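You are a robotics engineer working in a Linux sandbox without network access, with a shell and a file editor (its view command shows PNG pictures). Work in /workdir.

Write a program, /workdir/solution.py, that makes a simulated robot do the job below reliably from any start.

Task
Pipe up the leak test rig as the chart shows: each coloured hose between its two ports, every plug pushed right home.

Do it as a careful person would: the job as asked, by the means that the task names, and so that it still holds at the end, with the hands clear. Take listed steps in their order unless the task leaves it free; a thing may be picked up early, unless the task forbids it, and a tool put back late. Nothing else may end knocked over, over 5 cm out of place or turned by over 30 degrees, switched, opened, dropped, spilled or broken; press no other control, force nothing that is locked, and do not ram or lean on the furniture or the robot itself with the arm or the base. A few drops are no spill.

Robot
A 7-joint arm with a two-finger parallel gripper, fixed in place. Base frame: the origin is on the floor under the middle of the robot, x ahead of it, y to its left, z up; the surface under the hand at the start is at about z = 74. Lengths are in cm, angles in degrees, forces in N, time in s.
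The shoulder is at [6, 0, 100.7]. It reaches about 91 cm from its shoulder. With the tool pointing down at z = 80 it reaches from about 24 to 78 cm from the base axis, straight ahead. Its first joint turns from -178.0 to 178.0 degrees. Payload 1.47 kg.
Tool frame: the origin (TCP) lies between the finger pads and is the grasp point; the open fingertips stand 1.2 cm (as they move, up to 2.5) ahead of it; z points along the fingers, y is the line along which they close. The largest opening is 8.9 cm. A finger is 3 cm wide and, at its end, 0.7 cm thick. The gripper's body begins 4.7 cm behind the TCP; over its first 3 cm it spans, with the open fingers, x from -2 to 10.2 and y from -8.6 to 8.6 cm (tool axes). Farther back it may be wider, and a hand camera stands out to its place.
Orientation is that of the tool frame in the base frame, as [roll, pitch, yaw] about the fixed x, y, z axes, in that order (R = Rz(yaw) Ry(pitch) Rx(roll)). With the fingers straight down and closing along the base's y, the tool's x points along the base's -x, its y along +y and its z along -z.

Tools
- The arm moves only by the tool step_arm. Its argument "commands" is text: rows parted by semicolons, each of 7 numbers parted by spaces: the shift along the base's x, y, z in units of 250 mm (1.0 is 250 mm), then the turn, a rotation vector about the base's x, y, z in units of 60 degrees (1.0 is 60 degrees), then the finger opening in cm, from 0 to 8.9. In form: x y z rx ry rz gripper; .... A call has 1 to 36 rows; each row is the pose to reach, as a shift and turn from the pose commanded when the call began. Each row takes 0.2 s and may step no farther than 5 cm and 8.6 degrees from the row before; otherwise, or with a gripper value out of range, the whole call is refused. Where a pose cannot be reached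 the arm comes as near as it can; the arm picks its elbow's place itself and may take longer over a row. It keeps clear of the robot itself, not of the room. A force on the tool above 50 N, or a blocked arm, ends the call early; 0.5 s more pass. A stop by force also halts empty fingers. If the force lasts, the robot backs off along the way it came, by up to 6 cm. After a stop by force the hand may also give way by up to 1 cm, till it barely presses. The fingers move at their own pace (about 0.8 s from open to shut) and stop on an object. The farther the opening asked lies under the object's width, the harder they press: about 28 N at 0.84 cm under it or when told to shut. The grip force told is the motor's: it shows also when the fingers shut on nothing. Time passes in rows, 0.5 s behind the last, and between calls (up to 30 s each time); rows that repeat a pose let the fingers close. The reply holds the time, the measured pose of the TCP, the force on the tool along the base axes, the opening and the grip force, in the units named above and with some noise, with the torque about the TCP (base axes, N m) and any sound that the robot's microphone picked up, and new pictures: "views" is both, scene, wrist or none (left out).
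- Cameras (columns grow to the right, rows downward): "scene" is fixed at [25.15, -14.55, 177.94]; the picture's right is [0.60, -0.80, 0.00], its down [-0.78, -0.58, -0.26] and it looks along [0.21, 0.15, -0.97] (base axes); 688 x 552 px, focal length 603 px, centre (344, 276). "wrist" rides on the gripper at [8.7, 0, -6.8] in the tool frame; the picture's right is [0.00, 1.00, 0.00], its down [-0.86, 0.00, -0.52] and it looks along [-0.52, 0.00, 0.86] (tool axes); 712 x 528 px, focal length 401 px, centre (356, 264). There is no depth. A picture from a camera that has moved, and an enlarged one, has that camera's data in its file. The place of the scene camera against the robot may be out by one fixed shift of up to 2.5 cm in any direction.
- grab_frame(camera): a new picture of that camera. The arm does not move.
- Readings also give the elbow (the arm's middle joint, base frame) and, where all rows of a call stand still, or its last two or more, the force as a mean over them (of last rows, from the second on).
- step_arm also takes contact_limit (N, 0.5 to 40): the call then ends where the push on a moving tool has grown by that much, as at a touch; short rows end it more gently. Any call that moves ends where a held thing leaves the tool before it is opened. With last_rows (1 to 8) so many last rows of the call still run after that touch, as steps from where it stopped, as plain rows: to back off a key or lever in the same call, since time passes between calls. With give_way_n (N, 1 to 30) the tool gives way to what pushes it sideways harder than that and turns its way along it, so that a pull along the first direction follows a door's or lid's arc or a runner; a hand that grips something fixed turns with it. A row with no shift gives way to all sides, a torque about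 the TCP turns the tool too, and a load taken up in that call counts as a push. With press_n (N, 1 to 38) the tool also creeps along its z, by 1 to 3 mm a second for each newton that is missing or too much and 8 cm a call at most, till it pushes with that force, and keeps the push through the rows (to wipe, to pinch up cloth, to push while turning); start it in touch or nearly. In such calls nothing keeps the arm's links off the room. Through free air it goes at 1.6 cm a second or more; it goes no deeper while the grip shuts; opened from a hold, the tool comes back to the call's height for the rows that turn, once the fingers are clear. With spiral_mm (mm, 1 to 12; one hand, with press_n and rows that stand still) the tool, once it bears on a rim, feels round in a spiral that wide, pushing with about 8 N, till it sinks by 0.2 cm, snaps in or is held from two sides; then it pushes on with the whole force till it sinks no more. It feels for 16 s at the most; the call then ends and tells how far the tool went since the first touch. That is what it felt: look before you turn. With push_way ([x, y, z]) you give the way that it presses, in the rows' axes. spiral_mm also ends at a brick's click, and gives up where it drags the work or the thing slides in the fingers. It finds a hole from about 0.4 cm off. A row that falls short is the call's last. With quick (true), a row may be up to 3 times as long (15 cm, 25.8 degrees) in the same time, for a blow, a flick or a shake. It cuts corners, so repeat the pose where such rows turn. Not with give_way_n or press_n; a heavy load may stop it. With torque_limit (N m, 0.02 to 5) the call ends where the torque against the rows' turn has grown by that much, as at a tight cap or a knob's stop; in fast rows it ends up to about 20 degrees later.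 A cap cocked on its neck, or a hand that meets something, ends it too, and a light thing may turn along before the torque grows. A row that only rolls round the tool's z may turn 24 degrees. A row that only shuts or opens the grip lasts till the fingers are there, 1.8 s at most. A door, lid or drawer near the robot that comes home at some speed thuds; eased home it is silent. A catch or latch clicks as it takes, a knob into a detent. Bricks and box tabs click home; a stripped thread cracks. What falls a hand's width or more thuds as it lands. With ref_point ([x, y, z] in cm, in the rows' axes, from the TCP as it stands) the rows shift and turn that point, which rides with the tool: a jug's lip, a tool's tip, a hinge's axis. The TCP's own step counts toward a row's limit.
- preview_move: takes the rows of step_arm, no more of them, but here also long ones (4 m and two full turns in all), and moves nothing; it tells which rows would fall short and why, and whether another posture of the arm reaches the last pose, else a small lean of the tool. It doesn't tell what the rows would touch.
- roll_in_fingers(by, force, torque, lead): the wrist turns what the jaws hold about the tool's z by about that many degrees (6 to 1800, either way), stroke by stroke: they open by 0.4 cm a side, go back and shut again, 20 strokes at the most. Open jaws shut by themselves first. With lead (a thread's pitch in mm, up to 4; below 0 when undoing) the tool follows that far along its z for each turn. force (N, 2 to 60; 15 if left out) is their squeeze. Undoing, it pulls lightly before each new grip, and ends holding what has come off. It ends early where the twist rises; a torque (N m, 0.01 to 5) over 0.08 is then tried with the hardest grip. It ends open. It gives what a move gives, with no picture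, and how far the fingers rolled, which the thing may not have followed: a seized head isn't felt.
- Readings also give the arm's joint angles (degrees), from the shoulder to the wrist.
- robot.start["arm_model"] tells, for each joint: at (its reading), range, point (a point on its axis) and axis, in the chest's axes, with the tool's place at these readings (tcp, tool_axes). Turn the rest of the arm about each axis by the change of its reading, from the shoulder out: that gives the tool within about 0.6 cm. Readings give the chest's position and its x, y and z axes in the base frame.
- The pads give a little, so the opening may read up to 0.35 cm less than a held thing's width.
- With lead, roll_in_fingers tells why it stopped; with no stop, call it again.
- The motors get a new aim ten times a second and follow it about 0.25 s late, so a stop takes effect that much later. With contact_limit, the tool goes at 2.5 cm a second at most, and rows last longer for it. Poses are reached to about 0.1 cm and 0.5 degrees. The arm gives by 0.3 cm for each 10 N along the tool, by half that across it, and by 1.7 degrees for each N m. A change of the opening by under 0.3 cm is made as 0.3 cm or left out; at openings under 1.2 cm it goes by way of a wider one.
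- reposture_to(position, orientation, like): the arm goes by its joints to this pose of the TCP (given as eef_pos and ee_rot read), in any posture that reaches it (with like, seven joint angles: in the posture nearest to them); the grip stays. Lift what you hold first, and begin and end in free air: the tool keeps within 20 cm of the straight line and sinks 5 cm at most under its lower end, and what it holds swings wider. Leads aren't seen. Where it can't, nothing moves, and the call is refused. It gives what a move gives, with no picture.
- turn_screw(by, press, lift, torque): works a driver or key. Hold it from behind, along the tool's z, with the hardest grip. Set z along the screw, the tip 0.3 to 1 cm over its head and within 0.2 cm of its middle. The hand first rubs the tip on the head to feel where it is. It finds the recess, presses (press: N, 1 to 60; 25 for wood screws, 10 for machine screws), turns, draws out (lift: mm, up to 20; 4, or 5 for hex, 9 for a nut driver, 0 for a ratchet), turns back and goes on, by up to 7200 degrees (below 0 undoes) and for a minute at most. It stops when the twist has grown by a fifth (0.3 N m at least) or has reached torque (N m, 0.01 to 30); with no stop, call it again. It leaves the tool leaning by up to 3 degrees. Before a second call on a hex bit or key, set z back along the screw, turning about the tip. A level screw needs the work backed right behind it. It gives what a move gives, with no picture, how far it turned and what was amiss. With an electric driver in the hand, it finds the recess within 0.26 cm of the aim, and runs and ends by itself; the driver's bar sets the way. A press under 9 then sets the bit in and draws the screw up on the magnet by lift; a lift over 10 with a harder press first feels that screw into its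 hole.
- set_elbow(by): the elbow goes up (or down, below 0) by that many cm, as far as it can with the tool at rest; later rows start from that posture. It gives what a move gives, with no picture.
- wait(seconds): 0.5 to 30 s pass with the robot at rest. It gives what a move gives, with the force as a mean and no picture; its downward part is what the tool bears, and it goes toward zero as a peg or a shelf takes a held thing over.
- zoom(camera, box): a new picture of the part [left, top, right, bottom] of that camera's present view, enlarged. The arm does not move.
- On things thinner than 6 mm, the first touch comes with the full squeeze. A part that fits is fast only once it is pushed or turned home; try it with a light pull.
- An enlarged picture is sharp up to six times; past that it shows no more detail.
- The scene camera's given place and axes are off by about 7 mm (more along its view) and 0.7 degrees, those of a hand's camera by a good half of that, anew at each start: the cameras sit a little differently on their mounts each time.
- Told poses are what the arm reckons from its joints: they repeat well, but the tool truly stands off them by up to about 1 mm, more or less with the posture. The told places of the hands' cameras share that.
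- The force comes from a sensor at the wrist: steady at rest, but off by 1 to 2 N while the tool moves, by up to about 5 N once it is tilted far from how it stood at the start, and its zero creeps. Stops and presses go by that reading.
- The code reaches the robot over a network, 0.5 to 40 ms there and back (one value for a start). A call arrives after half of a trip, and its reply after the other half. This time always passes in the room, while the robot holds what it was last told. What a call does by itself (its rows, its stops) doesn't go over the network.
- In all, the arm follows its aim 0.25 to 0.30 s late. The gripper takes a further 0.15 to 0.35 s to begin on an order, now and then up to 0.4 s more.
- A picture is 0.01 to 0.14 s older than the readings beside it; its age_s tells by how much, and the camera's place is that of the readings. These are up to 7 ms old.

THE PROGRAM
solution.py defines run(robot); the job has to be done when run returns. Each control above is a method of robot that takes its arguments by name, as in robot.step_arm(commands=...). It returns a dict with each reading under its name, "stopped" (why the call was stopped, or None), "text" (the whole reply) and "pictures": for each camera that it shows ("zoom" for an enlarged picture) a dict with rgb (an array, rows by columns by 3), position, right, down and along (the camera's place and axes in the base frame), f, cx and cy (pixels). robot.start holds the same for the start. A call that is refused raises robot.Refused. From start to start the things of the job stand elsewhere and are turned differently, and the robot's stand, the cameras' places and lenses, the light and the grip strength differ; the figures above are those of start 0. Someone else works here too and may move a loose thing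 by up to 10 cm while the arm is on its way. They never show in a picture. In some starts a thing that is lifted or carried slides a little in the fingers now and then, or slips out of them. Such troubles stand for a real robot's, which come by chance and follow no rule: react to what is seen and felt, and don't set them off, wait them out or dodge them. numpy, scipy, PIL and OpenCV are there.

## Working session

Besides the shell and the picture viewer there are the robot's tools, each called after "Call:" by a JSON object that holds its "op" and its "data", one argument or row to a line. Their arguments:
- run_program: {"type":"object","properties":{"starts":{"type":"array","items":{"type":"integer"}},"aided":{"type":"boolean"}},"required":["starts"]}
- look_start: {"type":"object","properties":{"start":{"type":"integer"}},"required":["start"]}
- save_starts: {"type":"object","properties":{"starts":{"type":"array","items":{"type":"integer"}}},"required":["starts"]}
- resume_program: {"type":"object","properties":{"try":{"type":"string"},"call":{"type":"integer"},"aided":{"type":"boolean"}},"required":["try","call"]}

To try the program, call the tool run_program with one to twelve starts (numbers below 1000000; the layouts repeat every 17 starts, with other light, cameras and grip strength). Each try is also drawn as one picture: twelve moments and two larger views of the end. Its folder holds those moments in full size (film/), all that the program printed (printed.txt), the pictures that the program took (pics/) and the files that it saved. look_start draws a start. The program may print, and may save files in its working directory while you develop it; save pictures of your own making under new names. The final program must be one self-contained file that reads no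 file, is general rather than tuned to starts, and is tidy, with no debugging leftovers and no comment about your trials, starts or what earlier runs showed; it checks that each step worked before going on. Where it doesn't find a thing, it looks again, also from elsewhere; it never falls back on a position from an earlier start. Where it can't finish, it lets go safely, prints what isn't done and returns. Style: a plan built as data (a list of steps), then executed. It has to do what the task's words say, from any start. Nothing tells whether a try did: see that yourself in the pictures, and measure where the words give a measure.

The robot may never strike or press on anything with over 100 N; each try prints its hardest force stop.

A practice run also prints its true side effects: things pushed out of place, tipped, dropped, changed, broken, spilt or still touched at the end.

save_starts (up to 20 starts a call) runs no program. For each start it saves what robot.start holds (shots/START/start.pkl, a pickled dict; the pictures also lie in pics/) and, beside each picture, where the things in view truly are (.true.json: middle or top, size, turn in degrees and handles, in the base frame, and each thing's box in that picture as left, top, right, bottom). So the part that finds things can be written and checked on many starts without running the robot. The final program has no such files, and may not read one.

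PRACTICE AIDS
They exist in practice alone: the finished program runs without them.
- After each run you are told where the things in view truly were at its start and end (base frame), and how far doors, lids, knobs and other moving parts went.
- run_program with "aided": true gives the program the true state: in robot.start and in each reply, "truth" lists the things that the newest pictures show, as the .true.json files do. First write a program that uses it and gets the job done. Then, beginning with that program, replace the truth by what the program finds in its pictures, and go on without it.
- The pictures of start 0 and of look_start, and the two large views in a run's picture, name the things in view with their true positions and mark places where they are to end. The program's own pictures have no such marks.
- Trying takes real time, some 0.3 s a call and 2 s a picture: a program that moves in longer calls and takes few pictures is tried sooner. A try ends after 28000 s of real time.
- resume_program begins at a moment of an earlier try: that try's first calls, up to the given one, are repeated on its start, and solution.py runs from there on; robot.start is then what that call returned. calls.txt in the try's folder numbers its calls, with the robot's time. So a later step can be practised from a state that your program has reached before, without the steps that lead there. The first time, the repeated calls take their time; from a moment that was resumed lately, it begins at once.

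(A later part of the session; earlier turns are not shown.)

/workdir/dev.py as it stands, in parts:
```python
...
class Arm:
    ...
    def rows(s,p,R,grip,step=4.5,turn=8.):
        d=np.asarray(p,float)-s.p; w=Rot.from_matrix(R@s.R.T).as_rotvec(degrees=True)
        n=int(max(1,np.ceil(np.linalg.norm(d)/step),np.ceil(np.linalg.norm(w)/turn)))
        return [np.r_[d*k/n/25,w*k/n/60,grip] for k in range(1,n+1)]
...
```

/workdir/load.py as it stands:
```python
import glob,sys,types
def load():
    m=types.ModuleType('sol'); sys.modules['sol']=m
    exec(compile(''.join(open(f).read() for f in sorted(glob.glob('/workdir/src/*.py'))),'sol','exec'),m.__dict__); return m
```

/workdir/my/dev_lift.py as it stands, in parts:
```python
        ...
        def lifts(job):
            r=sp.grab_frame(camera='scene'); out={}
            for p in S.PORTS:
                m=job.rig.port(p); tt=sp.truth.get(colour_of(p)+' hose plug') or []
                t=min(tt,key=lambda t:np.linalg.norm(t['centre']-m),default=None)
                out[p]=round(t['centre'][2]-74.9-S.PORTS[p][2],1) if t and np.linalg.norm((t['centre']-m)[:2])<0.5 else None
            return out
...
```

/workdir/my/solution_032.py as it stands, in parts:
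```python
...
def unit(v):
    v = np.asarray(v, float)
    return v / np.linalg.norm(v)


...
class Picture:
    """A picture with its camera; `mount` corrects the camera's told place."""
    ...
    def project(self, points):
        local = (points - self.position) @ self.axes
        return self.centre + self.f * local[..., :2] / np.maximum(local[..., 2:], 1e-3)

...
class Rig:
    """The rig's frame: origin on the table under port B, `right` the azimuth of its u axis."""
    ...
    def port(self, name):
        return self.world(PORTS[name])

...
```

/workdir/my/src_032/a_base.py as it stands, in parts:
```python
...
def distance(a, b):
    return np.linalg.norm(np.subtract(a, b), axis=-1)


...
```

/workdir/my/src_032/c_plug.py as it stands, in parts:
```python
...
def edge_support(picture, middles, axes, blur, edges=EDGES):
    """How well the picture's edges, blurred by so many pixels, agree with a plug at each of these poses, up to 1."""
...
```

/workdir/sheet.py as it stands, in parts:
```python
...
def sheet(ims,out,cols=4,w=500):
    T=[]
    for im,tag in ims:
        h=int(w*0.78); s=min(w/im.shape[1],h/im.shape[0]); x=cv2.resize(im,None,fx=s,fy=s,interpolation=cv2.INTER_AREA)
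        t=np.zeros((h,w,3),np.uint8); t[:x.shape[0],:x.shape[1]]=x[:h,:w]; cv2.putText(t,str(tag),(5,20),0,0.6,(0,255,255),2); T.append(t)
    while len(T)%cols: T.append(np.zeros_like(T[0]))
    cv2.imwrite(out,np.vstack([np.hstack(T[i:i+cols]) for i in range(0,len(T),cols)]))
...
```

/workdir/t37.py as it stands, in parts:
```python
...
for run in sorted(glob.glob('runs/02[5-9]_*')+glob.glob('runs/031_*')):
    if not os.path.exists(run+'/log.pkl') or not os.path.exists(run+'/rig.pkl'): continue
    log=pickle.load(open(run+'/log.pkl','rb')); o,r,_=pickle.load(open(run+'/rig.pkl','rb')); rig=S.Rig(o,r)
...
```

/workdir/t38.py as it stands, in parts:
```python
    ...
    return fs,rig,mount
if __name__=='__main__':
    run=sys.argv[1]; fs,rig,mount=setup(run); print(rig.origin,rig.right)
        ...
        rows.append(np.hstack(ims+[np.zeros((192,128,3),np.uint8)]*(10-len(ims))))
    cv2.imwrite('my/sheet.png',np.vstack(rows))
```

Call:
{"op": "run_program", "data": {
  "starts": [1,2,6,13,14,16,10,5],
  "aided": true
}}

```text
start 1: the program ran to its end; ended at 907 s after 837 calls; force stops 0; side effects: none; picture: runs/036_start1/film.png
truly, at the start (base frame, cm): blue air hose middle [40.4, 7.5, 74.3]; blue hose plug middle [30.3, 9.1, 74.7], turned -98.0 degrees; blue hose plug middle [29.7, 5.0, 74.7], turned -98.0 degrees; red air hose middle [40.6, -31.1, 74.3]; red hose plug middle [31.3, -26.9, 74.7], turned -64.0 degrees; red hose plug middle [33.1, -30.6, 74.7], turned -64.0 degrees; yellow air hose middle [53.9, 28.6, 74.3]; yellow hose plug middle [44.0, 32.9, 74.7], turned -102.0 degrees; yellow hose plug middle [43.1, 28.8, 74.7], turned -102.0 degrees; green air hose middle [47.9, 15.2, 74.3]; green hose plug middle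 [39.1, 21.4, 74.7], turned -114.0 degrees; green hose plug middle [37.4, 17.6, 74.7], turned -114.0 degrees; white air hose middle [48.0, -47.2, 74.3]; white hose plug middle [38.0, -43.3, 74.7], turned -100.0 degrees; white hose plug middle [37.3, -47.4, 74.7], turned -100.0 degrees
truly, at the end (base frame, cm): blue air hose middle [47.3, -4.3, 82.8]; blue hose plug middle [55.5, -2.2, 79.6], turned 138.0 degrees; blue hose plug middle [46.7, 2.6, 79.2], turned 14.0 degrees; red air hose middle [54.4, -10.9, 81.6]; red hose plug middle [45.7, -10.4, 79.2], turned -142.0 degrees; red hose plug middle [55.5, -7.2, 79.6], turned -1.0 degrees; yellow air hose middle [52.4, -5.5, 87.7]; yellow hose plug middle [55.5, -12.2, 79.6], turned -33.0 degrees; yellow hose plug middle [45.7, -3.4, 79.2], turned -5.0 degrees; green air hose middle [49.6, -19.0, 80.9]; green hose plug middle [55.5, -17.2, 79.6], turned -55.0 degrees; green hose plug middle [45.7, -27.2, 79.2], turned 2.0 degrees; white air hose middle [52.5, -16.9, 84.6]; white hose plug middle [45.7, -22.7, 79.2], turned -157.0 degrees; white hose plug middle [55.5, -22.2, 79.6], turned -10.0 degrees
a {'IN': -0.0, 'A': -0.0, 'B': -0.0, 'C': -0.0, 'D': -0.0, 'AIR': -0.0, 'SHUT': -0.0, 'OPEN': -0.0, 'FILL': -0.0, 'SENSE': -0.0}
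pull D 0 [(-0.0, 0), (-0.0, -6), (0.2, -9)]
pull B -80 [(-0.0, 3), (-0.0, 2), (-0.0, -1), (-0.0, -2), (-0.0, -3), (-0.0, -5), (-0.0, -6), (0.1, -8)]
pull IN 180 [(-0.0, -3), (-0.0, -6), (0.2, -10)]
b {'IN': 0.2, 'A': -0.0, 'B': 0.1, 'C': -0.0, 'D': 0.2, 'AIR': -0.0, 'SHUT': -0.0, 'OPEN': -0.0, 'FILL': -0.0, 'SENSE': -0.0}
pushed D 0.92 {'IN': 0.2, 'B': 0.1}
pushed B 0.52 {'IN': 0.2}
pushed IN 0.92 {}
c {'IN': -0.0, 'A': -0.0, 'B': -0.0, 'C': -0.0, 'D': -0.0, 'AIR': -0.0, 'SHUT': -0.0, 'OPEN': -0.0, 'FILL': -0.0, 'SENSE': -0.0}
All five hoses are piped up.
filled 10 {} clock 907.4 calls 837 real 1858

start 2: the program ran to its end; ended at 931 s after 833 calls; force stops 0; side effects: none; picture: runs/036_start2/film.png
truly, at the start (base frame, cm): blue air hose middle [31.1, 44.1, 74.4]; blue hose plug middle [28.1, 38.9, 74.7], turned -70.0 degrees; blue hose plug middle [29.5, 34.9, 74.7], turned -70.0 degrees; red air hose middle [57.9, 20.0, 74.3]; red hose plug middle [48.2, 14.7, 74.7], turned -36.0 degrees; red hose plug middle [51.6, 12.2, 74.7], turned -36.0 degrees; yellow air hose middle [16.2, 62.6, 74.5]; yellow hose plug middle [6.9, 57.3, 74.7], turned -50.0 degrees; yellow hose plug middle [8.8, 55.0, 74.7], turned -54.0 degrees; green air hose middle [21.7, 56.7, 74.3]; green hose plug middle [17.2, 46.8, 74.7], turned -15.0 degrees; green hose plug middle [21.3, 46.1, 74.7], turned -14.0 degrees; white air hose middle [79.0, 28.9, 74.3]; white hose plug middle [74.2, 19.3, 74.7], turned -16.0 degrees; white hose plug middle [78.2, 18.2, 74.7], turned -16.0 degrees
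truly, at the end (base frame, cm): blue air hose middle [44.1, 46.2, 80.2]; blue hose plug middle [47.9, 51.8, 79.6], turned 51.0 degrees; blue hose plug middle [38.3, 49.0, 79.2], turned 52.0 degrees; red air hose middle [45.9, 46.7, 87.0]; red hose plug middle [51.4, 48.3, 79.6], turned 70.0 degrees; red hose plug middle [46.7, 39.1, 79.2], turned 46.0 degrees; yellow air hose middle [48.4, 45.2, 89.4]; yellow hose plug middle [41.8, 44.0, 79.2], turned -94.0 degrees; yellow hose plug middle [55.0, 44.7, 79.6], turned 1.0 degrees; green air hose middle [60.8, 34.2, 87.0]; green hose plug middle [58.5, 41.2, 79.6], turned -172.0 degrees; green hose plug middle [58.7, 27.2, 79.3], turned 28.0 degrees; white air hose middle [61.0, 30.6, 85.9]; white hose plug middle [55.4, 30.4, 79.2], turned -118.0 degrees; white hose plug middle [62.0, 37.6, 79.6], turned 68.0 degrees
a {'IN': -0.0, 'A': -0.0, 'B': -0.0, 'C': -0.0, 'D': -0.0, 'AIR': -0.0, 'SHUT': -0.0, 'OPEN': -0.0, 'FILL': -0.0, 'SENSE': 0.1}
pull AIR 180 [(-0.0, 0), (-0.0, -5), (0.1, -10), (0.2, -10)]
pull B -80 [(-0.0, 0), (-0.0, -4), (-0.0, -7), (0.1, -10)]
pull C out of reach
b {'IN': -0.0, 'A': -0.0, 'B': 0.1, 'C': -0.0, 'D': -0.0, 'AIR': 0.2, 'SHUT': -0.0, 'OPEN': -0.0, 'FILL': -0.0, 'SENSE': 0.1}
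pushed AIR 0.91 {'B': 0.1, 'SENSE': 0.1}
pushed B 0.91 {'SENSE': 0.1}
pushed C 0.91 {'SENSE': 0.1}
c {'IN': -0.0, 'A': -0.0, 'B': -0.0, 'C': -0.0, 'D': -0.0, 'AIR': -0.0, 'SHUT': -0.0, 'OPEN': -0.0, 'FILL': -0.0, 'SENSE': 0.1}
All five hoses are piped up.
filled 10 {} clock 931.5 calls 833 real 1694

start 6: the program ran to its end; ended at 1577 s after 1153 calls; force stops 1, the hardest at 50 N; side effects: white hose b is still touched; picture: runs/036_start6/film.png
truly, at the start (base frame, cm): blue air hose middle [40.9, 14.4, 74.3]; blue hose plug middle [30.2, 15.9, 74.7], turned -87.0 degrees; blue hose plug middle [30.4, 11.7, 74.7], turned -87.0 degrees; red air hose middle [39.0, -30.6, 74.3]; red hose plug middle [28.9, -26.9, 74.7], turned -98.0 degrees; red hose plug middle [28.2, -31.1, 74.7], turned -98.0 degrees; yellow air hose middle [37.8, 22.4, 74.3]; yellow hose plug middle [27.3, 25.0, 74.7], turned -92.0 degrees; yellow hose plug middle [27.2, 20.8, 74.7], turned -92.0 degrees; green air hose middle [50.3, 27.3, 74.3]; green hose plug middle [39.9, 30.2, 74.7], turned -95.0 degrees; green hose plug middle [39.6, 26.0, 74.7], turned -95.0 degrees; white air hose middle [47.1, -39.5, 74.3]; white hose plug middle [37.3, -43.9, 74.7], turned -54.0 degrees; white hose plug middle [39.8, -47.3, 74.7], turned -54.0 degrees; hose chart middle [70.9, -5.8, 87.3], turned -80.0 degrees
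truly, at the end (base frame, cm): blue air hose middle [46.8, 9.2, 87.0]; blue hose plug middle [50.5, 2.8, 79.6], turned -93.0 degrees; blue hose plug middle [41.7, 7.6, 79.2], turned 10.0 degrees; red air hose middle [45.8, -7.9, 80.7]; red hose plug middle [40.7, -5.4, 79.2], turned 120.0 degrees; red hose plug middle [50.5, -2.2, 79.6], turned 147.0 degrees; yellow air hose middle [46.1, -2.1, 88.3]; yellow hose plug middle [50.5, -7.2, 79.6], turned -98.0 degrees; yellow hose plug middle [40.7, 1.6, 79.2], turned -20.0 degrees; green air hose middle [44.0, -14.7, 88.4]; green hose plug middle [50.5, -12.2, 79.6], turned -134.0 degrees; green hose plug middle [40.7, -22.2, 79.2], turned -150.0 degrees; white air hose middle [45.2, -17.2, 89.6]; white hose plug middle [40.7, -17.7, 79.2], turned -158.0 degrees; white hose plug middle [50.5, -17.2, 79.6], turned -34.0 degrees; hose chart middle [70.9, -5.8, 87.3], turned -80.0 degrees
connect red A: something is under the fingers
connect red OPEN: something is under the fingers
connect red A: something is under the fingers
connect red A: something is under the fingers
connect red A: something is under the fingers
connect red A: the plug is no longer where it was seen
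connect red A: the plug does not lie fit for a grasp
connect red A: the plug does not lie fit for a grasp
connect yellow B: something is under the fingers
connect green SENSE: the plug does not lie fit for a grasp
connect green SENSE: something is under the fingers
connect green SENSE: the plug does not lie fit for a grasp
connect white FILL: the plug slipped out
WATCHDOG
filled 9 {} clock 1576.8 calls 1144 real 2600

start 13: the program ran to its end; ended at 911 s after 813 calls; force stops 0; side effects: none; picture: runs/036_start13/film.png
truly, at the start (base frame, cm): blue air hose middle [28.2, 54.1, 74.3]; blue hose plug middle [19.0, 51.1, 74.7], turned -80.0 degrees; blue hose plug middle [19.8, 47.0, 74.7], turned -80.0 degrees; red air hose middle [67.2, 22.5, 74.5]; red hose plug middle [56.2, 22.0, 74.7], turned -77.0 degrees; red hose plug middle [57.9, 17.4, 74.8], turned -74.0 degrees; yellow air hose middle [17.1, 58.3, 74.7]; yellow hose plug middle [7.7, 53.0, 74.7], turned -47.0 degrees; yellow hose plug middle [10.5, 49.9, 74.7], turned -47.0 degrees; green air hose middle [20.2, 70.3, 74.3]; green hose plug middle [14.7, 61.0, 74.7], turned -19.0 degrees; green hose plug middle [18.7, 59.6, 74.7], turned -19.0 degrees; white air hose middle [58.1, 18.1, 74.3]; white hose plug middle [47.4, 17.0, 74.7], turned -74.0 degrees; white hose plug middle [48.7, 13.0, 74.7], turned -73.0 degrees
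truly, at the end (base frame, cm): blue air hose middle [34.7, 54.1, 82.4]; blue hose plug middle [31.2, 49.0, 79.2], turned -125.0 degrees; blue hose plug middle [40.8, 51.8, 79.6], turned 21.0 degrees; red air hose middle [47.1, 43.8, 85.5]; red hose plug middle [44.3, 48.3, 79.7], turned 26.0 degrees; red hose plug middle [39.7, 39.1, 79.3], turned 37.0 degrees; yellow air hose middle [40.7, 42.0, 87.3]; yellow hose plug middle [47.9, 44.7, 79.6], turned -28.0 degrees; yellow hose plug middle [34.8, 44.3, 80.0], turned 44.0 degrees; green air hose middle [48.1, 35.9, 80.6]; green hose plug middle [51.4, 41.2, 79.6], turned -2.0 degrees; green hose plug middle [51.6, 27.2, 79.2], turned 44.0 degrees; white air hose middle [56.9, 34.3, 83.8]; white hose plug middle [54.9, 37.7, 79.6], turned -12.0 degrees; white hose plug middle [48.4, 30.4, 79.2], turned -28.0 degrees
connect white FILL: the plug slipped out
a {'IN': -0.0, 'A': 0.1, 'B': -0.0, 'C': -0.0, 'D': -0.0, 'AIR': -0.0, 'SHUT': -0.0, 'OPEN': 0.1, 'FILL': -0.0, 'SENSE': -0.0}
pull SHUT 240 [(-0.0, 0), (-0.0, -4), (-0.0, -7), (0.1, -9), (0.8, -2)]
pull IN 180 [(-0.0, 3), (-0.0, -1), (-0.0, -4), (-0.0, -7), (0.2, -10)]
pull C 260 [(-0.0, 5), (-0.0, 3), (-0.0, 0), (-0.0, -3), (-0.0, -6), (0.2, -8)]
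b {'IN': 0.2, 'A': 0.1, 'B': -0.0, 'C': 0.2, 'D': -0.0, 'AIR': -0.0, 'SHUT': 0.8, 'OPEN': 0.1, 'FILL': -0.0, 'SENSE': -0.0}
push SHUT the fingers missed the plug
pushed SHUT 0.0 {'IN': 0.2, 'A': 0.1, 'C': 0.2, 'SHUT': 0.8, 'OPEN': 0.1}
pushed IN 0.88 {'A': 0.1, 'C': 0.2, 'SHUT': 0.8, 'OPEN': 0.1}
pushed C 0.92 {'A': 0.1, 'SHUT': 0.8, 'OPEN': 0.1}
c {'IN': -0.0, 'A': 0.1, 'B': -0.0, 'C': -0.0, 'D': -0.0, 'AIR': -0.0, 'SHUT': 0.8, 'OPEN': 0.1, 'FILL': -0.0, 'SENSE': -0.0}
All five hoses are piped up.
filled 10 {} clock 911.0 calls 813 real 1721

start 14: the program ran to its end; ended at 958 s after 890 calls; force stops 0; side effects: none; picture: runs/036_start14/film.png
truly, at the start (base frame, cm): blue air hose middle [24.3, 40.8, 74.3]; blue hose plug middle [14.7, 35.8, 74.7], turned -51.0 degrees; blue hose plug middle [17.4, 32.6, 74.7], turned -51.0 degrees; red air hose middle [57.1, 8.1, 74.5]; red hose plug middle [46.5, 7.1, 74.7], turned -75.0 degrees; red hose plug middle [47.5, 3.4, 74.7], turned -75.0 degrees; yellow air hose middle [16.8, 50.2, 74.3]; yellow hose plug middle [6.2, 48.5, 74.7], turned -70.0 degrees; yellow hose plug middle [7.4, 45.2, 74.7], turned -74.0 degrees; green air hose middle [26.9, 48.9, 74.6]; green hose plug middle [16.8, 45.7, 74.7], turned 103.0 degrees; green hose plug middle [18.5, 43.6, 74.9], turned 133.0 degrees; white air hose middle [64.0, 10.2, 74.4]; white hose plug middle [57.1, 2.3, 74.8], turned -29.0 degrees; white hose plug middle [58.9, 0.9, 74.7], turned -41.0 degrees
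truly, at the end (base frame, cm): blue air hose middle [38.7, 43.8, 87.4]; blue hose plug middle [44.3, 41.2, 79.6], turned -32.0 degrees; blue hose plug middle [34.7, 38.4, 79.2], turned 40.0 degrees; red air hose middle [41.3, 35.0, 86.9]; red hose plug middle [43.2, 28.5, 79.2], turned -123.0 degrees; red hose plug middle [47.8, 37.7, 79.6], turned 98.0 degrees; yellow air hose middle [44.6, 34.5, 89.3]; yellow hose plug middle [38.2, 33.4, 79.2], turned -82.0 degrees; yellow hose plug middle [51.4, 34.1, 79.6], turned -1.0 degrees; green air hose middle [60.3, 23.2, 85.0]; green hose plug middle [55.1, 16.6, 79.2], turned 61.0 degrees; green hose plug middle [55.0, 30.6, 79.6], turned 71.0 degrees; white air hose middle [58.3, 20.5, 84.3]; white hose plug middle [58.5, 27.1, 79.6], turned 92.0 degrees; white hose plug middle [51.9, 19.8, 79.2], turned -38.0 degrees
connect blue IN: the hand was stopped at the port
a {'IN': -0.0, 'A': -0.0, 'B': -0.0, 'C': -0.0, 'D': -0.0, 'AIR': -0.0, 'SHUT': -0.0, 'OPEN': -0.0, 'FILL': -0.0, 'SENSE': -0.0}
pull B -80 [(-0.0, 0), (-0.0, -5), (-0.0, -10), (0.3, -9)]
pull FILL 200 [(-0.0, -1), (-0.0, -7), (0.1, -11)]
pull SENSE 0 [(-0.0, 2), (-0.0, -4), (0.1, -8), (0.2, -8)]
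b {'IN': -0.0, 'A': -0.0, 'B': 0.3, 'C': -0.0, 'D': -0.0, 'AIR': -0.0, 'SHUT': -0.0, 'OPEN': -0.0, 'FILL': 0.1, 'SENSE': 0.2}
pushed B 0.93 {'FILL': 0.1, 'SENSE': 0.2}
pushed FILL 0.93 {'SENSE': 0.2}
pushed SENSE 0.93 {}
c {'IN': -0.0, 'A': -0.0, 'B': -0.0, 'C': -0.0, 'D': -0.0, 'AIR': -0.0, 'SHUT': -0.0, 'OPEN': -0.0, 'FILL': -0.0, 'SENSE': -0.0}
All five hoses are piped up.
filled 10 {} clock 957.9 calls 890 real 1780

start 16: the program ran to its end; ended at 1197 s after 1039 calls; force stops 0; side effects: none; picture: runs/036_start16/film.png
truly, at the start (base frame, cm): blue air hose middle [29.5, 51.5, 74.3]; blue hose plug middle [22.4, 43.3, 74.7], turned -30.0 degrees; blue hose plug middle [26.1, 41.3, 74.7], turned -30.0 degrees; red air hose middle [71.8, 30.3, 74.3]; red hose plug middle [64.2, 22.7, 74.7], turned -34.0 degrees; red hose plug middle [67.6, 20.5, 74.8], turned -35.0 degrees; yellow air hose middle [20.8, 58.0, 74.3]; yellow hose plug middle [13.6, 51.1, 74.7], turned -50.0 degrees; yellow hose plug middle [16.3, 47.9, 74.7], turned -50.0 degrees; green air hose middle [28.2, 61.0, 74.3]; green hose plug middle [21.1, 53.0, 74.7], turned -30.0 degrees; green hose plug middle [24.7, 50.9, 74.7], turned -30.0 degrees; white air hose middle [70.4, 17.0, 74.3]; white hose plug middle [59.7, 16.5, 74.7], turned -77.0 degrees; white hose plug middle [60.7, 12.5, 74.7], turned -76.0 degrees
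truly, at the end (base frame, cm): blue air hose middle [43.2, 54.3, 82.3]; blue hose plug middle [38.3, 49.0, 79.2], turned 127.0 degrees; blue hose plug middle [47.9, 51.8, 79.6], turned 0.0 degrees; red air hose middle [43.5, 42.7, 83.7]; red hose plug middle [46.8, 39.1, 79.3], turned -113.0 degrees; red hose plug middle [51.4, 48.3, 79.7], turned 89.0 degrees; yellow air hose middle [47.8, 39.3, 81.4]; yellow hose plug middle [40.6, 45.5, 78.9], turned -107.0 degrees; yellow hose plug middle [54.9, 44.7, 79.6], turned 81.0 degrees; green air hose middle [63.1, 36.4, 84.5]; green hose plug middle [58.5, 41.2, 79.6], turned -32.0 degrees; green hose plug middle [58.7, 27.2, 79.2], turned 48.0 degrees; white air hose middle [57.6, 36.0, 88.6]; white hose plug middle [55.4, 30.4, 79.2], turned -101.0 degrees; white hose plug middle [62.0, 37.6, 79.6], turned -94.0 degrees
connect blue AIR: the plug does not lie fit for a grasp
connect red OPEN: the plug slipped out
connect white FILL: the fingers did not shut on the plug alone
connect white FILL: something is under the fingers
a {'IN': -0.0, 'A': -0.0, 'B': -0.0, 'C': -0.0, 'D': -0.0, 'AIR': -0.0, 'SHUT': -0.0, 'OPEN': -0.0, 'FILL': -0.0, 'SENSE': -0.0}
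pull SHUT 240 [(-0.0, 3), (-0.0, 0), (-0.0, -4), (0.1, -6), (0.9, 0)]
pull FILL 200 [(-0.0, 2), (-0.0, -2), (-0.0, -5), (0.1, -7)]
pull IN out of reach
b {'IN': -0.0, 'A': 0.1, 'B': -0.0, 'C': -0.0, 'D': -0.0, 'AIR': -0.0, 'OPEN': -0.0, 'FILL': 0.1, 'SENSE': -0.0}
push SHUT the fingers missed the plug
pushed SHUT 0.0 {'A': 0.1, 'OPEN': 0.1, 'FILL': 0.1}
pushed FILL 0.92 {'A': 0.1, 'OPEN': 0.1}
pushed IN 0.92 {'A': 0.1, 'OPEN': 0.1}
c {'IN': -0.0, 'A': 0.1, 'B': -0.0, 'C': -0.0, 'D': -0.0, 'AIR': -0.0, 'OPEN': 0.1, 'FILL': -0.0, 'SENSE': -0.0}
All five hoses are piped up.
filled 10 {} clock 1197.2 calls 1039 real 2189

start 10: the program ran to its end; ended at 1183 s after 1101 calls; force stops 0; side effects: none; picture: runs/036_start10/film.png
truly, at the start (base frame, cm): blue air hose middle [20.9, 42.9, 74.8]; blue hose plug middle [14.0, 34.9, 74.7], turned -34.0 degrees; blue hose plug middle [17.5, 32.6, 74.7], turned -34.0 degrees; red air hose middle [43.9, 24.9, 77.8]; red hose plug middle [39.7, 17.1, 74.8], turned -35.0 degrees; red hose plug middle [43.4, 15.0, 74.7], turned -32.0 degrees; yellow air hose middle [6.4, 65.2, 74.3]; yellow hose plug middle [-0.8, 57.2, 74.7], turned -31.0 degrees; yellow hose plug middle [2.8, 55.1, 74.7], turned -31.0 degrees; green air hose middle [19.9, 47.1, 74.3]; green hose plug middle [10.2, 42.7, 74.7], turned -55.0 degrees; green hose plug middle [12.5, 39.2, 74.7], turned -55.0 degrees; white air hose middle [79.6, 15.0, 74.3]; white hose plug middle [68.9, 15.7, 74.7], turned -83.0 degrees; white hose plug middle [69.4, 11.5, 74.7], turned -83.0 degrees; hose chart middle [55.3, 60.0, 87.3], turned -52.0 degrees
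truly, at the end (base frame, cm): blue air hose middle [32.2, 44.4, 80.4]; blue hose plug middle [37.3, 48.3, 79.6], turned -18.0 degrees; blue hose plug middle [27.7, 45.5, 79.2], turned 55.0 degrees; red air hose middle [34.4, 39.6, 84.2]; red hose plug middle [40.8, 44.7, 79.6], turned -24.0 degrees; red hose plug middle [36.2, 35.6, 79.2], turned 11.0 degrees; yellow air hose middle [37.6, 37.0, 85.5]; yellow hose plug middle [31.2, 40.5, 79.2], turned -75.0 degrees; yellow hose plug middle [44.3, 41.2, 79.6], turned 92.0 degrees; green air hose middle [50.0, 30.6, 83.7]; green hose plug middle [48.0, 23.7, 79.2], turned -110.0 degrees; green hose plug middle [47.9, 37.6, 79.6], turned 104.0 degrees; white air hose middle [49.0, 35.2, 84.7]; white hose plug middle [44.8, 26.9, 79.2], turned -113.0 degrees; white hose plug middle [51.4, 34.1, 79.6], turned -42.0 degrees
connect red OPEN: the fingers did not shut on the plug alone
connect red A: no loose red plug was found
connect green C: the plug is no longer where it was seen
connect white D: the plug did not snap in
a {'IN': -0.0, 'A': -0.0, 'B': -0.0, 'C': -0.0, 'D': -0.0, 'AIR': -0.0, 'SHUT': -0.0, 'OPEN': -0.0, 'FILL': -0.0, 'SENSE': -0.0}
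pull AIR 180 [(-0.0, 1), (-0.0, -4), (0.1, -9), (0.2, -9)]
pull A 180 [(-0.0, 10), (-0.0, 6), (-0.0, 3), (-0.0, -2), (0.1, -6)]
pull IN 180 [(0.1, 2), (0.1, -2), (0.1, -8), (0.8, -1)]
b {'IN': 0.8, 'A': 0.1, 'B': -0.0, 'C': -0.0, 'D': -0.0, 'AIR': 0.2, 'SHUT': -0.0, 'OPEN': -0.0, 'FILL': -0.0, 'SENSE': -0.0}
pushed AIR 0.91 {'IN': 0.8, 'A': 0.1}
pushed A 0.91 {'IN': 0.8}
pushed IN 1.47 {}
c {'IN': -0.0, 'A': -0.0, 'B': -0.0, 'C': -0.0, 'D': -0.0, 'AIR': -0.0, 'SHUT': -0.0, 'OPEN': -0.0, 'FILL': -0.0, 'SENSE': -0.0}
All five hoses are piped up.
filled 10 {} clock 1183.1 calls 1074 real 2152

start 5: the program ran to its end; ended at 948 s after 891 calls; force stops 0; side effects: none; picture: runs/036_start5/film.png
truly, at the start (base frame, cm): blue air hose middle [34.8, 61.0, 74.3]; blue hose plug middle [26.7, 53.9, 74.8], turned -32.0 degrees; blue hose plug middle [30.3, 51.7, 74.7], turned -32.0 degrees; red air hose middle [65.0, 24.6, 74.3]; red hose plug middle [57.6, 16.5, 74.7], turned -24.0 degrees; red hose plug middle [61.4, 14.8, 74.7], turned -25.0 degrees; yellow air hose middle [22.0, 67.6, 74.3]; yellow hose plug middle [11.7, 64.6, 74.7], turned -63.0 degrees; yellow hose plug middle [13.6, 60.9, 74.7], turned -63.0 degrees; green air hose middle [25.0, 49.0, 74.4]; green hose plug middle [22.2, 43.8, 74.7], turned -77.0 degrees; green hose plug middle [23.2, 39.7, 74.7], turned -77.0 degrees; white air hose middle [68.3, 11.6, 74.3]; white hose plug middle [61.8, 3.1, 74.7], turned -26.0 degrees; white hose plug middle [65.6, 1.2, 74.7], turned -26.0 degrees; hose chart middle [59.4, 63.0, 87.3], turned -38.0 degrees
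truly, at the end (base frame, cm): blue air hose middle [41.5, 44.0, 86.5]; blue hose plug middle [34.7, 45.5, 79.2], turned -145.0 degrees; blue hose plug middle [44.3, 48.3, 79.6], turned 142.0 degrees; red air hose middle [42.0, 40.9, 85.7]; red hose plug middle [47.9, 44.8, 79.6], turned 78.0 degrees; red hose plug middle [43.2, 35.5, 79.2], turned 47.0 degrees; yellow air hose middle [44.6, 42.9, 89.2]; yellow hose plug middle [38.3, 40.5, 79.2], turned -61.0 degrees; yellow hose plug middle [51.4, 41.2, 79.6], turned 21.0 degrees; green air hose middle [50.7, 31.4, 83.0]; green hose plug middle [54.9, 37.7, 79.6], turned 89.0 degrees; green hose plug middle [55.1, 23.7, 79.2], turned 40.0 degrees; white air hose middle [52.6, 34.6, 86.3]; white hose plug middle [51.9, 26.8, 79.2], turned -114.0 degrees; white hose plug middle [58.5, 34.1, 79.6], turned 23.0 degrees
a {'IN': -0.0, 'A': -0.0, 'B': -0.0, 'C': -0.0, 'D': -0.0, 'AIR': -0.0, 'SHUT': -0.0, 'OPEN': -0.0, 'FILL': -0.0, 'SENSE': -0.0}
pull SENSE 0 [(-0.0, -2), (-0.0, -6), (0.2, -9)]
pull SHUT -20 [(-0.0, 0), (-0.0, -2), (-0.0, -6), (0.2, -8)]
pull B -80 [(-0.0, 0), (-0.0, -4), (-0.0, -6), (-0.0, -9), (0.3, -9)]
b {'IN': -0.0, 'A': -0.0, 'B': 0.3, 'C': -0.0, 'D': -0.0, 'AIR': -0.0, 'SHUT': 0.2, 'OPEN': -0.0, 'FILL': -0.0, 'SENSE': 0.2}
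pushed SENSE 0.92 {'B': 0.3, 'SHUT': 0.2}
pushed SHUT 0.92 {'B': 0.3}
pushed B 0.92 {}
c {'IN': -0.0, 'A': -0.0, 'B': -0.0, 'C': -0.0, 'D': -0.0, 'AIR': -0.0, 'SHUT': -0.0, 'OPEN': -0.0, 'FILL': -0.0, 'SENSE': -0.0}
All five hoses are piped up.
filled 10 {} clock 947.9 calls 891 real 1903
```

```bash
cd /workdir; cp my/solution_032.py solution.py; cat > t41.py <<'E'
import sys,glob,numpy as np,cv2,pickle,os
from load import load; S=load()
def shots(run):
    log=pickle.load(open(run+'/log.pkl','rb')); o,r,mount=pickle.load(open(run+'/rig.pkl','rb')); rig=S.Rig(o,r); out=[]
    for d in log:
        t=d['tag'].split()
        if len(t)==5 and t[1]=='Z' and d['key']=='zoom':
            d=dict(d); d['rgb']=cv2.imdecode(d['rgb'],1); out.append((t[2],int(t[3]),t[4],d))
    truth={n:pickle.load(open(f'{run}/lifts_{n}.pkl','rb')) for n in 'abc' if os.path.exists(f'{run}/lifts_{n}.pkl')}
    return rig,mount,out,truth
if __name__=='__main__':
    rig,mount,out,truth=shots(sys.argv[1]); rows=[]
    for k in range(4):
        ims=[]
        for p in S.PORTS:
            d=[d for n,kk,pp,d in out if n==sys.argv[2] and kk==k and pp==p]
            if not d: ims.append(np.zeros((200,130,3),np.uint8)); continue
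            P=S.Picture(d[0],mount); m=rig.port(p); s=S.unit(m-P.position); ac=S.unit(np.cross(s,S.UP))
            g=np.stack(np.meshgrid(np.linspace(-1.5,1.5,130),np.linspace(3.5,-1.1,200)),-1)
            im=cv2.remap(d[0]['rgb'][...,::-1].copy(),P.project(m+g[...,:1]*ac+g[...,1:]*S.UP).astype(np.float32),None,cv2.INTER_AREA)
            cv2.putText(im,f'{p} {truth[sys.argv[2]].get(p)} e{np.degrees(np.arcsin(-s[2])):.0f}',(2,12),0,0.42,(0,255,255),1); ims.append(im)
        rows.append(np.hstack(ims))
    cv2.imwrite('my/sheet.png',np.vstack(rows)); print(d[0]['rgb'].shape,d[0]['f'])
E
PYTHONPATH=.:$PYTHONPATH python t41.py runs/036_start14 b
```

```text
(528, 712, 3) 2404.5
```

View /workdir/my/sheet.png

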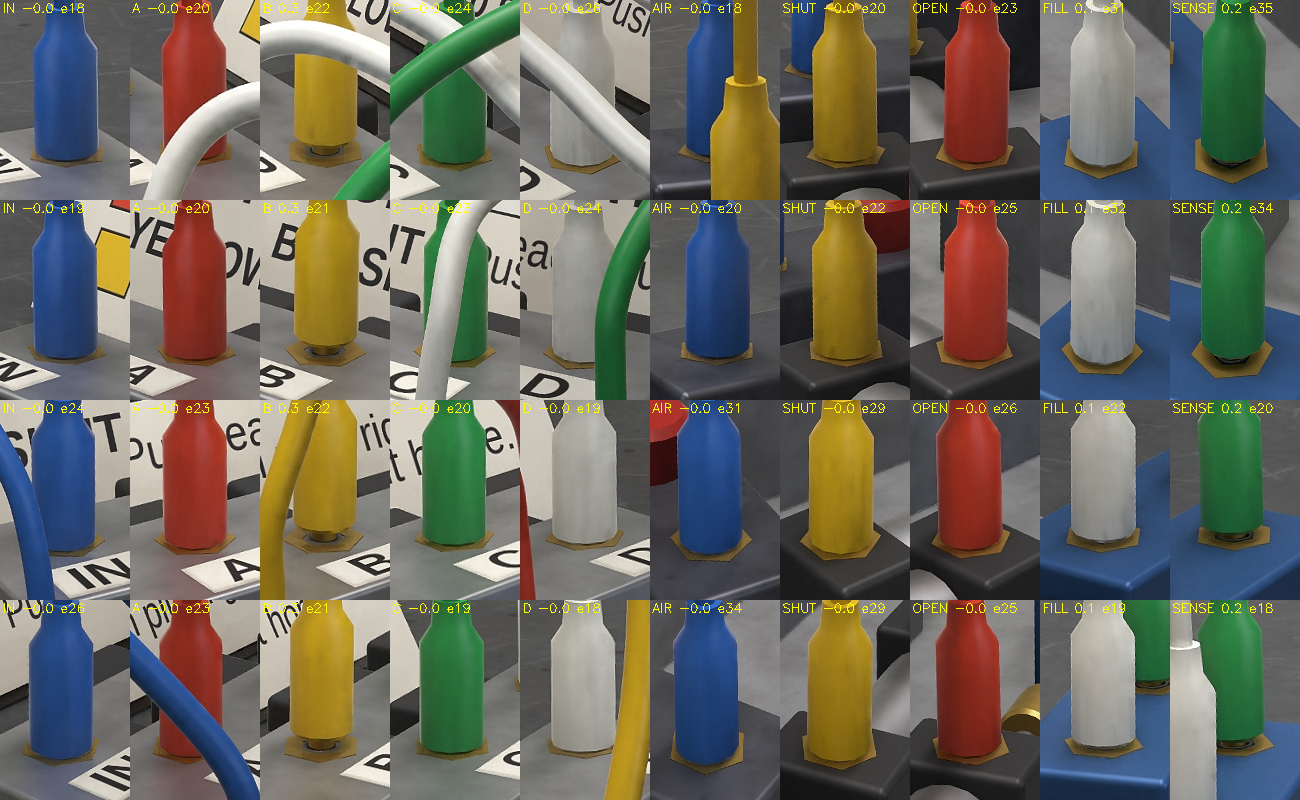

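```bash
cd /workdir; cat > t42.py <<'E'
from t41 import *
import itertools,time
from multiprocessing import Pool
def fit(P,mouth,blur=0.025):
    E=S.EDGES[S.EDGES[:,0]<1]
    across=S.unit(np.cross(mouth-P.position,S.UP)); scale=P.f/S.distance(mouth,P.position)
    g=np.array(list(itertools.product(np.arange(-0.25,0.26,0.025),np.arange(-0.3,0.7,0.02))))
    mid=mouth+np.outer(g[:,0],across)+np.outer(S.FACE+g[:,1],S.UP)
    sup=S.edge_support(P,mid,np.broadcast_to(-S.UP,mid.shape),blur*scale,E)
    return sup.reshape(21,-1)
def one(run):
    rig,mount,out,truth=shots(run)
    return [(run[9:],n,k,p,truth[n].get(p),fit(S.Picture(d,mount),rig.port(p))) for n,k,p,d in out]
if __name__=='__main__':
    runs=[r for r in sorted(glob.glob('runs/036_*')) if os.path.exists(r+'/lifts_c.pkl')]
    t=time.time(); res=sum(Pool(4).map(one,runs),[]); pickle.dump(res,open('my/lifts.pkl','wb')); print(len(res),time.time()-t)
E
PYTHONPATH=.:$PYTHONPATH python t42.py; cat > t43.py <<'E'
import pickle,numpy as np,sys
from collections import defaultdict
res=pickle.load(open('my/lifts.pkl','rb')); L=np.arange(-0.3,0.7,0.02)
views=defaultdict(dict)
for run,n,k,p,t,s in res: views[run,n,k][p]=(t,L[s.max(0).argmax()],s.max())
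for key,v in views.items():
    if key[1]!='b': continue
    med=np.median([x[1] for x in v.values()])
    print(key,f'{med:.2f}',' '.join(f"{p[:2]}{'' if not x[0] else '('+str(x[0])+')'}{x[1]-med:+.2f}/{x[2]*100:.0f}" for p,x in v.items()))
E
python t43.py
```

```text
840 10.030328750610352
('start1', 'b', 0) 0.08 A+0.00/52 AI-0.06/61 B(0.1)+0.06/62 C-0.06/67 D(0.2)+0.18/75 FI+0.00/76 IN(0.2)+0.14/65 OP+0.00/66 SE-0.02/70 SH-0.04/67
('start1', 'b', 1) 0.11 A+0.01/59 AI-0.07/63 B(0.1)+0.05/65 C-0.05/67 D(0.2)+0.17/49 FI+0.01/78 IN(0.2)+0.15/64 OP-0.01/64 SE-0.03/68 SH-0.03/64
('start1', 'b', 2) 0.08 A+0.10/46 AI-0.12/61 B(0.1)+0.04/53 C-0.04/52 D(0.2)+0.14/59 FI-0.06/63 IN(0.2)+0.08/67 OP-0.10/53 SE-0.10/66 SH+0.26/63
('start1', 'b', 3) 0.02 A+0.00/67 AI-0.02/73 B(0.1)-0.14/54 C-0.02/54 D(0.2)+0.20/64 FI+0.04/73 IN(0.2)+0.16/71 OP+0.00/67 SE+0.00/61 SH+0.04/59
('start10', 'b', 0) 0.07 A(0.1)+0.09/64 AI(0.2)+0.15/41 B-0.17/41 C-0.15/50 D-0.01/63 FI+0.01/71 IN(0.8)+0.61/54 OP+0.01/67 SE-0.03/68 SH-0.05/69
('start10', 'b', 1) 0.08 A(0.1)+0.06/70 AI(0.2)+0.14/71 B-0.02/70 C-0.04/53 D+0.00/41 FI+0.00/74 IN(0.8)+0.60/51 OP+0.00/66 SE-0.06/66 SH-0.02/69
('start10', 'b', 2) 0.08 A(0.1)+0.10/56 AI(0.2)+0.18/69 B-0.12/56 C-0.02/68 D+0.00/75 FI+0.00/74 IN(0.8)+0.10/38 OP+0.04/66 SE-0.02/65 SH+0.00/70
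('start10', 'b', 3) 0.05 A(0.1)+0.13/69 AI(0.2)+0.17/69 B+0.01/69 C-0.03/63 D-0.03/69 FI-0.01/72 IN(0.8)+0.51/41 OP+0.03/64 SE-0.03/61 SH-0.01/69
('start13', 'b', 0) 0.07 A(0.1)+0.05/72 AI-0.05/59 B-0.07/64 C(0.2)+0.15/68 D-0.01/56 FI-0.01/72 IN(0.2)+0.11/57 OP(0.1)+0.03/68 SE+0.01/74 SH(0.8)-0.37/41
('start13', 'b', 1) 0.06 A(0.1)+0.06/77 AI-0.06/75 B-0.06/72 C(0.2)+0.18/62 D-0.22/43 FI-0.02/79 IN(0.2)+0.10/67 OP(0.1)+0.04/70 SE+0.02/69 SH(0.8)-0.18/40
('start13', 'b', 2) 0.07 A(0.1)+0.09/75 AI+0.01/73 B-0.01/72 C(0.2)+0.17/53 D-0.03/76 FI-0.01/80 IN(0.2)+0.17/64 OP(0.1)+0.07/71 SE-0.03/70 SH(0.8)-0.19/36
('start13', 'b', 3) 0.06 A(0.1)+0.10/64 AI+0.00/73 B-0.02/74 C(0.2)+0.18/64 D-0.02/54 FI+0.00/75 IN(0.2)+0.20/65 OP(0.1)+0.06/72 SE-0.02/65 SH(0.8)-0.10/37
('start14', 'b', 0) 0.03 A+0.01/59 AI+0.07/47 B(0.3)+0.35/65 C-0.05/52 D-0.03/59 FI(0.1)+0.07/66 IN-0.03/74 OP-0.01/70 SE(0.2)+0.23/72 SH-0.05/75
('start14', 'b', 1) 0.07 A-0.03/74 AI+0.01/73 B(0.3)+0.31/74 C-0.01/59 D-0.01/57 FI(0.1)+0.09/71 IN-0.03/74 OP+0.07/71 SE(0.2)+0.27/67 SH-0.01/73
('start14', 'b', 2) 0.38 A-0.08/73 AI-0.04/73 B(0.3)+0.30/57 C+0.00/76 D+0.02/75 FI(0.1)+0.14/77 IN-0.10/67 OP+0.00/70 SE(0.2)+0.26/63 SH-0.06/72
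('start14', 'b', 3) 0.19 A-0.05/60 AI-0.03/71 B(0.3)+0.35/75 C-0.01/70 D+0.01/78 FI(0.1)+0.15/80 IN-0.05/75 OP+0.01/69 SE(0.2)+0.25/54 SH-0.03/74
('start16', 'b', 0) 0.04 A(0.1)+0.10/44 AI+0.08/50 B+0.00/71 C-0.04/62 D-0.04/69 FI(0.1)+0.12/68 IN+0.00/68 OP+0.08/70 SE-0.04/71 SH-0.10/41
('start16', 'b', 1) 0.10 A(0.1)+0.08/58 AI+0.00/60 B+0.00/73 C-0.04/46 D-0.04/57 FI(0.1)+0.10/75 IN+0.00/65 OP+0.02/68 SE-0.04/69 SH-0.14/38
('start16', 'b', 2) 0.02 A(0.1)+0.08/48 AI+0.00/74 B+0.00/71 C-0.12/61 D-0.02/64 FI(0.1)+0.08/63 IN+0.02/70 OP+0.04/65 SE-0.04/70 SH-0.16/25
('start16', 'b', 3) 0.01 A(0.1)+0.01/62 AI-0.07/73 B-0.05/62 C-0.07/69 D-0.01/74 FI(0.1)+0.05/47 IN+0.01/68 OP+0.03/69 SE-0.05/60 SH+0.07/27
('start2', 'b', 0) 0.10 A-0.02/69 AI(0.2)+0.20/51 B(0.1)+0.06/64 C-0.10/63 D+0.00/61 FI+0.06/75 IN+0.00/72 OP+0.00/69 SE(0.1)+0.08/71 SH+0.00/64
('start2', 'b', 1) 0.12 A+0.00/71 AI(0.2)+0.22/67 B(0.1)+0.04/75 C+0.00/59 D-0.02/59 FI+0.02/75 IN-0.04/74 OP+0.00/67 SE(0.1)+0.10/67 SH-0.02/69
('start2', 'b', 2) 0.15 A-0.05/60 AI(0.2)+0.23/69 B(0.1)+0.03/70 C+0.01/58 D+0.01/72 FI-0.01/74 IN-0.05/75 OP-0.03/64 SE(0.1)+0.11/69 SH-0.03/66
('start2', 'b', 3) 0.10 A-0.14/60 AI(0.2)+0.24/65 B(0.1)+0.04/71 C-0.02/69 D-0.10/54 FI+0.00/68 IN-0.02/71 OP+0.00/69 SE(0.1)+0.14/58 SH+0.00/64
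('start5', 'b', 0) 0.07 A-0.03/51 AI-0.05/49 B(0.3)+0.27/66 C+0.01/69 D-0.01/76 FI+0.03/68 IN-0.03/74 OP-0.03/61 SE(0.2)+0.25/71 SH(0.2)+0.17/77
('start5', 'b', 1) 0.08 A+0.00/65 AI-0.08/72 B(0.3)+0.20/68 C+0.00/53 D-0.02/62 FI+0.02/74 IN-0.06/67 OP-0.02/68 SE(0.2)+0.24/64 SH(0.2)+0.14/74
('start5', 'b', 2) 0.05 A-0.07/68 AI+0.01/75 B(0.3)+0.17/44 C-0.11/65 D-0.05/62 FI-0.01/76 IN-0.07/60 OP+0.05/66 SE(0.2)+0.21/66 SH(0.2)+0.15/77
('start5', 'b', 3) 0.03 A-0.07/65 AI+0.01/73 B(0.3)+0.19/72 C-0.15/59 D-0.03/63 FI-0.01/73 IN-0.03/71 OP+0.11/69 SE(0.2)+0.25/58 SH(0.2)+0.19/78
```

```bash
cd /workdir; cat > t43.py <<'E'
import pickle,numpy as np,sys
from collections import defaultdict
res=pickle.load(open('my/lifts.pkl','rb')); L=np.arange(-0.3,0.7,0.02)
views=defaultdict(dict)
for run,n,k,p,t,s in res: views[run,n,k][p]=(t,s.max(0))
for use in ((0,1,2,3),(0,3),(1,2),(0,1,3)):
  for mode in ('sum','pow'):
    tot=defaultdict(float); T={}
    for (run,n,k),v in views.items():
        if k not in use: continue
        med=np.median([L[c.argmax()] for _,c in v.values()])
        for p,(t,c) in v.items():
            c=np.interp(L+med,L,c); tot[run,n,p]=tot[run,n,p]+(c if mode=='sum' else c**4); T[run,n,p]=t
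    by=defaultdict(list)
    for key,c in tot.items(): by[T[key]].append(L[c.argmax()])
    print(use,mode,' | '.join(f'{t}: n{len(v)} {min(v):.2f}..{np.median(v):.2f}..{max(v):.2f}' for t,v in sorted(by.items(),key=lambda x:9 if x[0] is None else x[0])))
    if use==(0,1,2,3): print('   ',np.sort(by[0.0])[-8:].round(2),np.sort(by[0.1]).round(2),np.sort(by[0.2]).round(2))
E
python t43.py
```

```text
(0, 1, 2, 3) sum -0.0: n177 -0.12..0.00..0.06 | 0.1: n17 -0.02..0.08..0.12 | 0.2: n9 0.14..0.18..0.26 | 0.3: n2 0.20..0.27..0.34 | 0.8: n3 -0.18..-0.16..0.62 | None: n2 -0.10..-0.09..-0.08
    [0.04 0.04 0.04 0.04 0.04 0.04 0.04 0.06] [-0.02  0.04  0.04  0.04  0.06  0.06  0.08  0.08  0.08  0.08  0.1   0.1
  0.1   0.12  0.12  0.12  0.12] [0.14 0.16 0.16 0.16 0.18 0.18 0.22 0.24 0.26]
(0, 1, 2, 3) pow -0.0: n177 -0.12..0.00..0.06 | 0.1: n17 -0.02..0.08..0.12 | 0.2: n9 0.14..0.18..0.26 | 0.3: n2 0.20..0.27..0.34 | 0.8: n3 -0.18..-0.16..0.62 | None: n2 -0.12..-0.11..-0.10
    [0.04 0.04 0.04 0.04 0.04 0.04 0.06 0.06] [-0.02  0.04  0.04  0.04  0.06  0.06  0.08  0.08  0.08  0.08  0.1   0.1
  0.1   0.12  0.12  0.12  0.12] [0.14 0.16 0.16 0.16 0.18 0.18 0.22 0.24 0.26]
(0, 3) sum -0.0: n177 -0.12..0.00..0.06 | 0.1: n17 -0.14..0.08..0.12 | 0.2: n9 0.14..0.18..0.24 | 0.3: n2 0.20..0.28..0.36 | 0.8: n3 -0.18..-0.16..0.62 | None: n2 -0.08..-0.08..-0.08
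(0, 3) pow -0.0: n177 -0.12..0.00..0.10 | 0.1: n17 -0.02..0.08..0.14 | 0.2: n9 0.14..0.18..0.24 | 0.3: n2 0.20..0.28..0.36 | 0.8: n3 -0.18..-0.18..0.62 | None: n2 -0.08..-0.08..-0.08
(1, 2) sum -0.0: n177 -0.12..0.00..0.06 | 0.1: n17 -0.02..0.08..0.12 | 0.2: n9 0.12..0.18..0.26 | 0.3: n2 0.20..0.26..0.32 | 0.8: n3 -0.18..-0.16..0.60 | None: n2 -0.14..-0.12..-0.10
(1, 2) pow -0.0: n177 -0.10..0.00..0.12 | 0.1: n17 0.04..0.08..0.12 | 0.2: n9 0.10..0.18..0.26 | 0.3: n2 0.20..0.26..0.32 | 0.8: n3 -0.18..-0.16..0.60 | None: n2 -0.14..-0.12..-0.10
(0, 1, 3) sum -0.0: n177 -0.12..0.00..0.06 | 0.1: n17 -0.12..0.08..0.12 | 0.2: n9 0.14..0.18..0.24 | 0.3: n2 0.20..0.27..0.34 | 0.8: n3 -0.18..-0.16..0.62 | None: n2 -0.10..-0.09..-0.08
(0, 1, 3) pow -0.0: n177 -0.12..0.00..0.06 | 0.1: n17 -0.02..0.08..0.12 | 0.2: n9 0.10..0.18..0.24 | 0.3: n2 0.20..0.27..0.34 | 0.8: n3 -0.18..-0.16..0.62 | None: n2 -0.12..-0.10..-0.08
```

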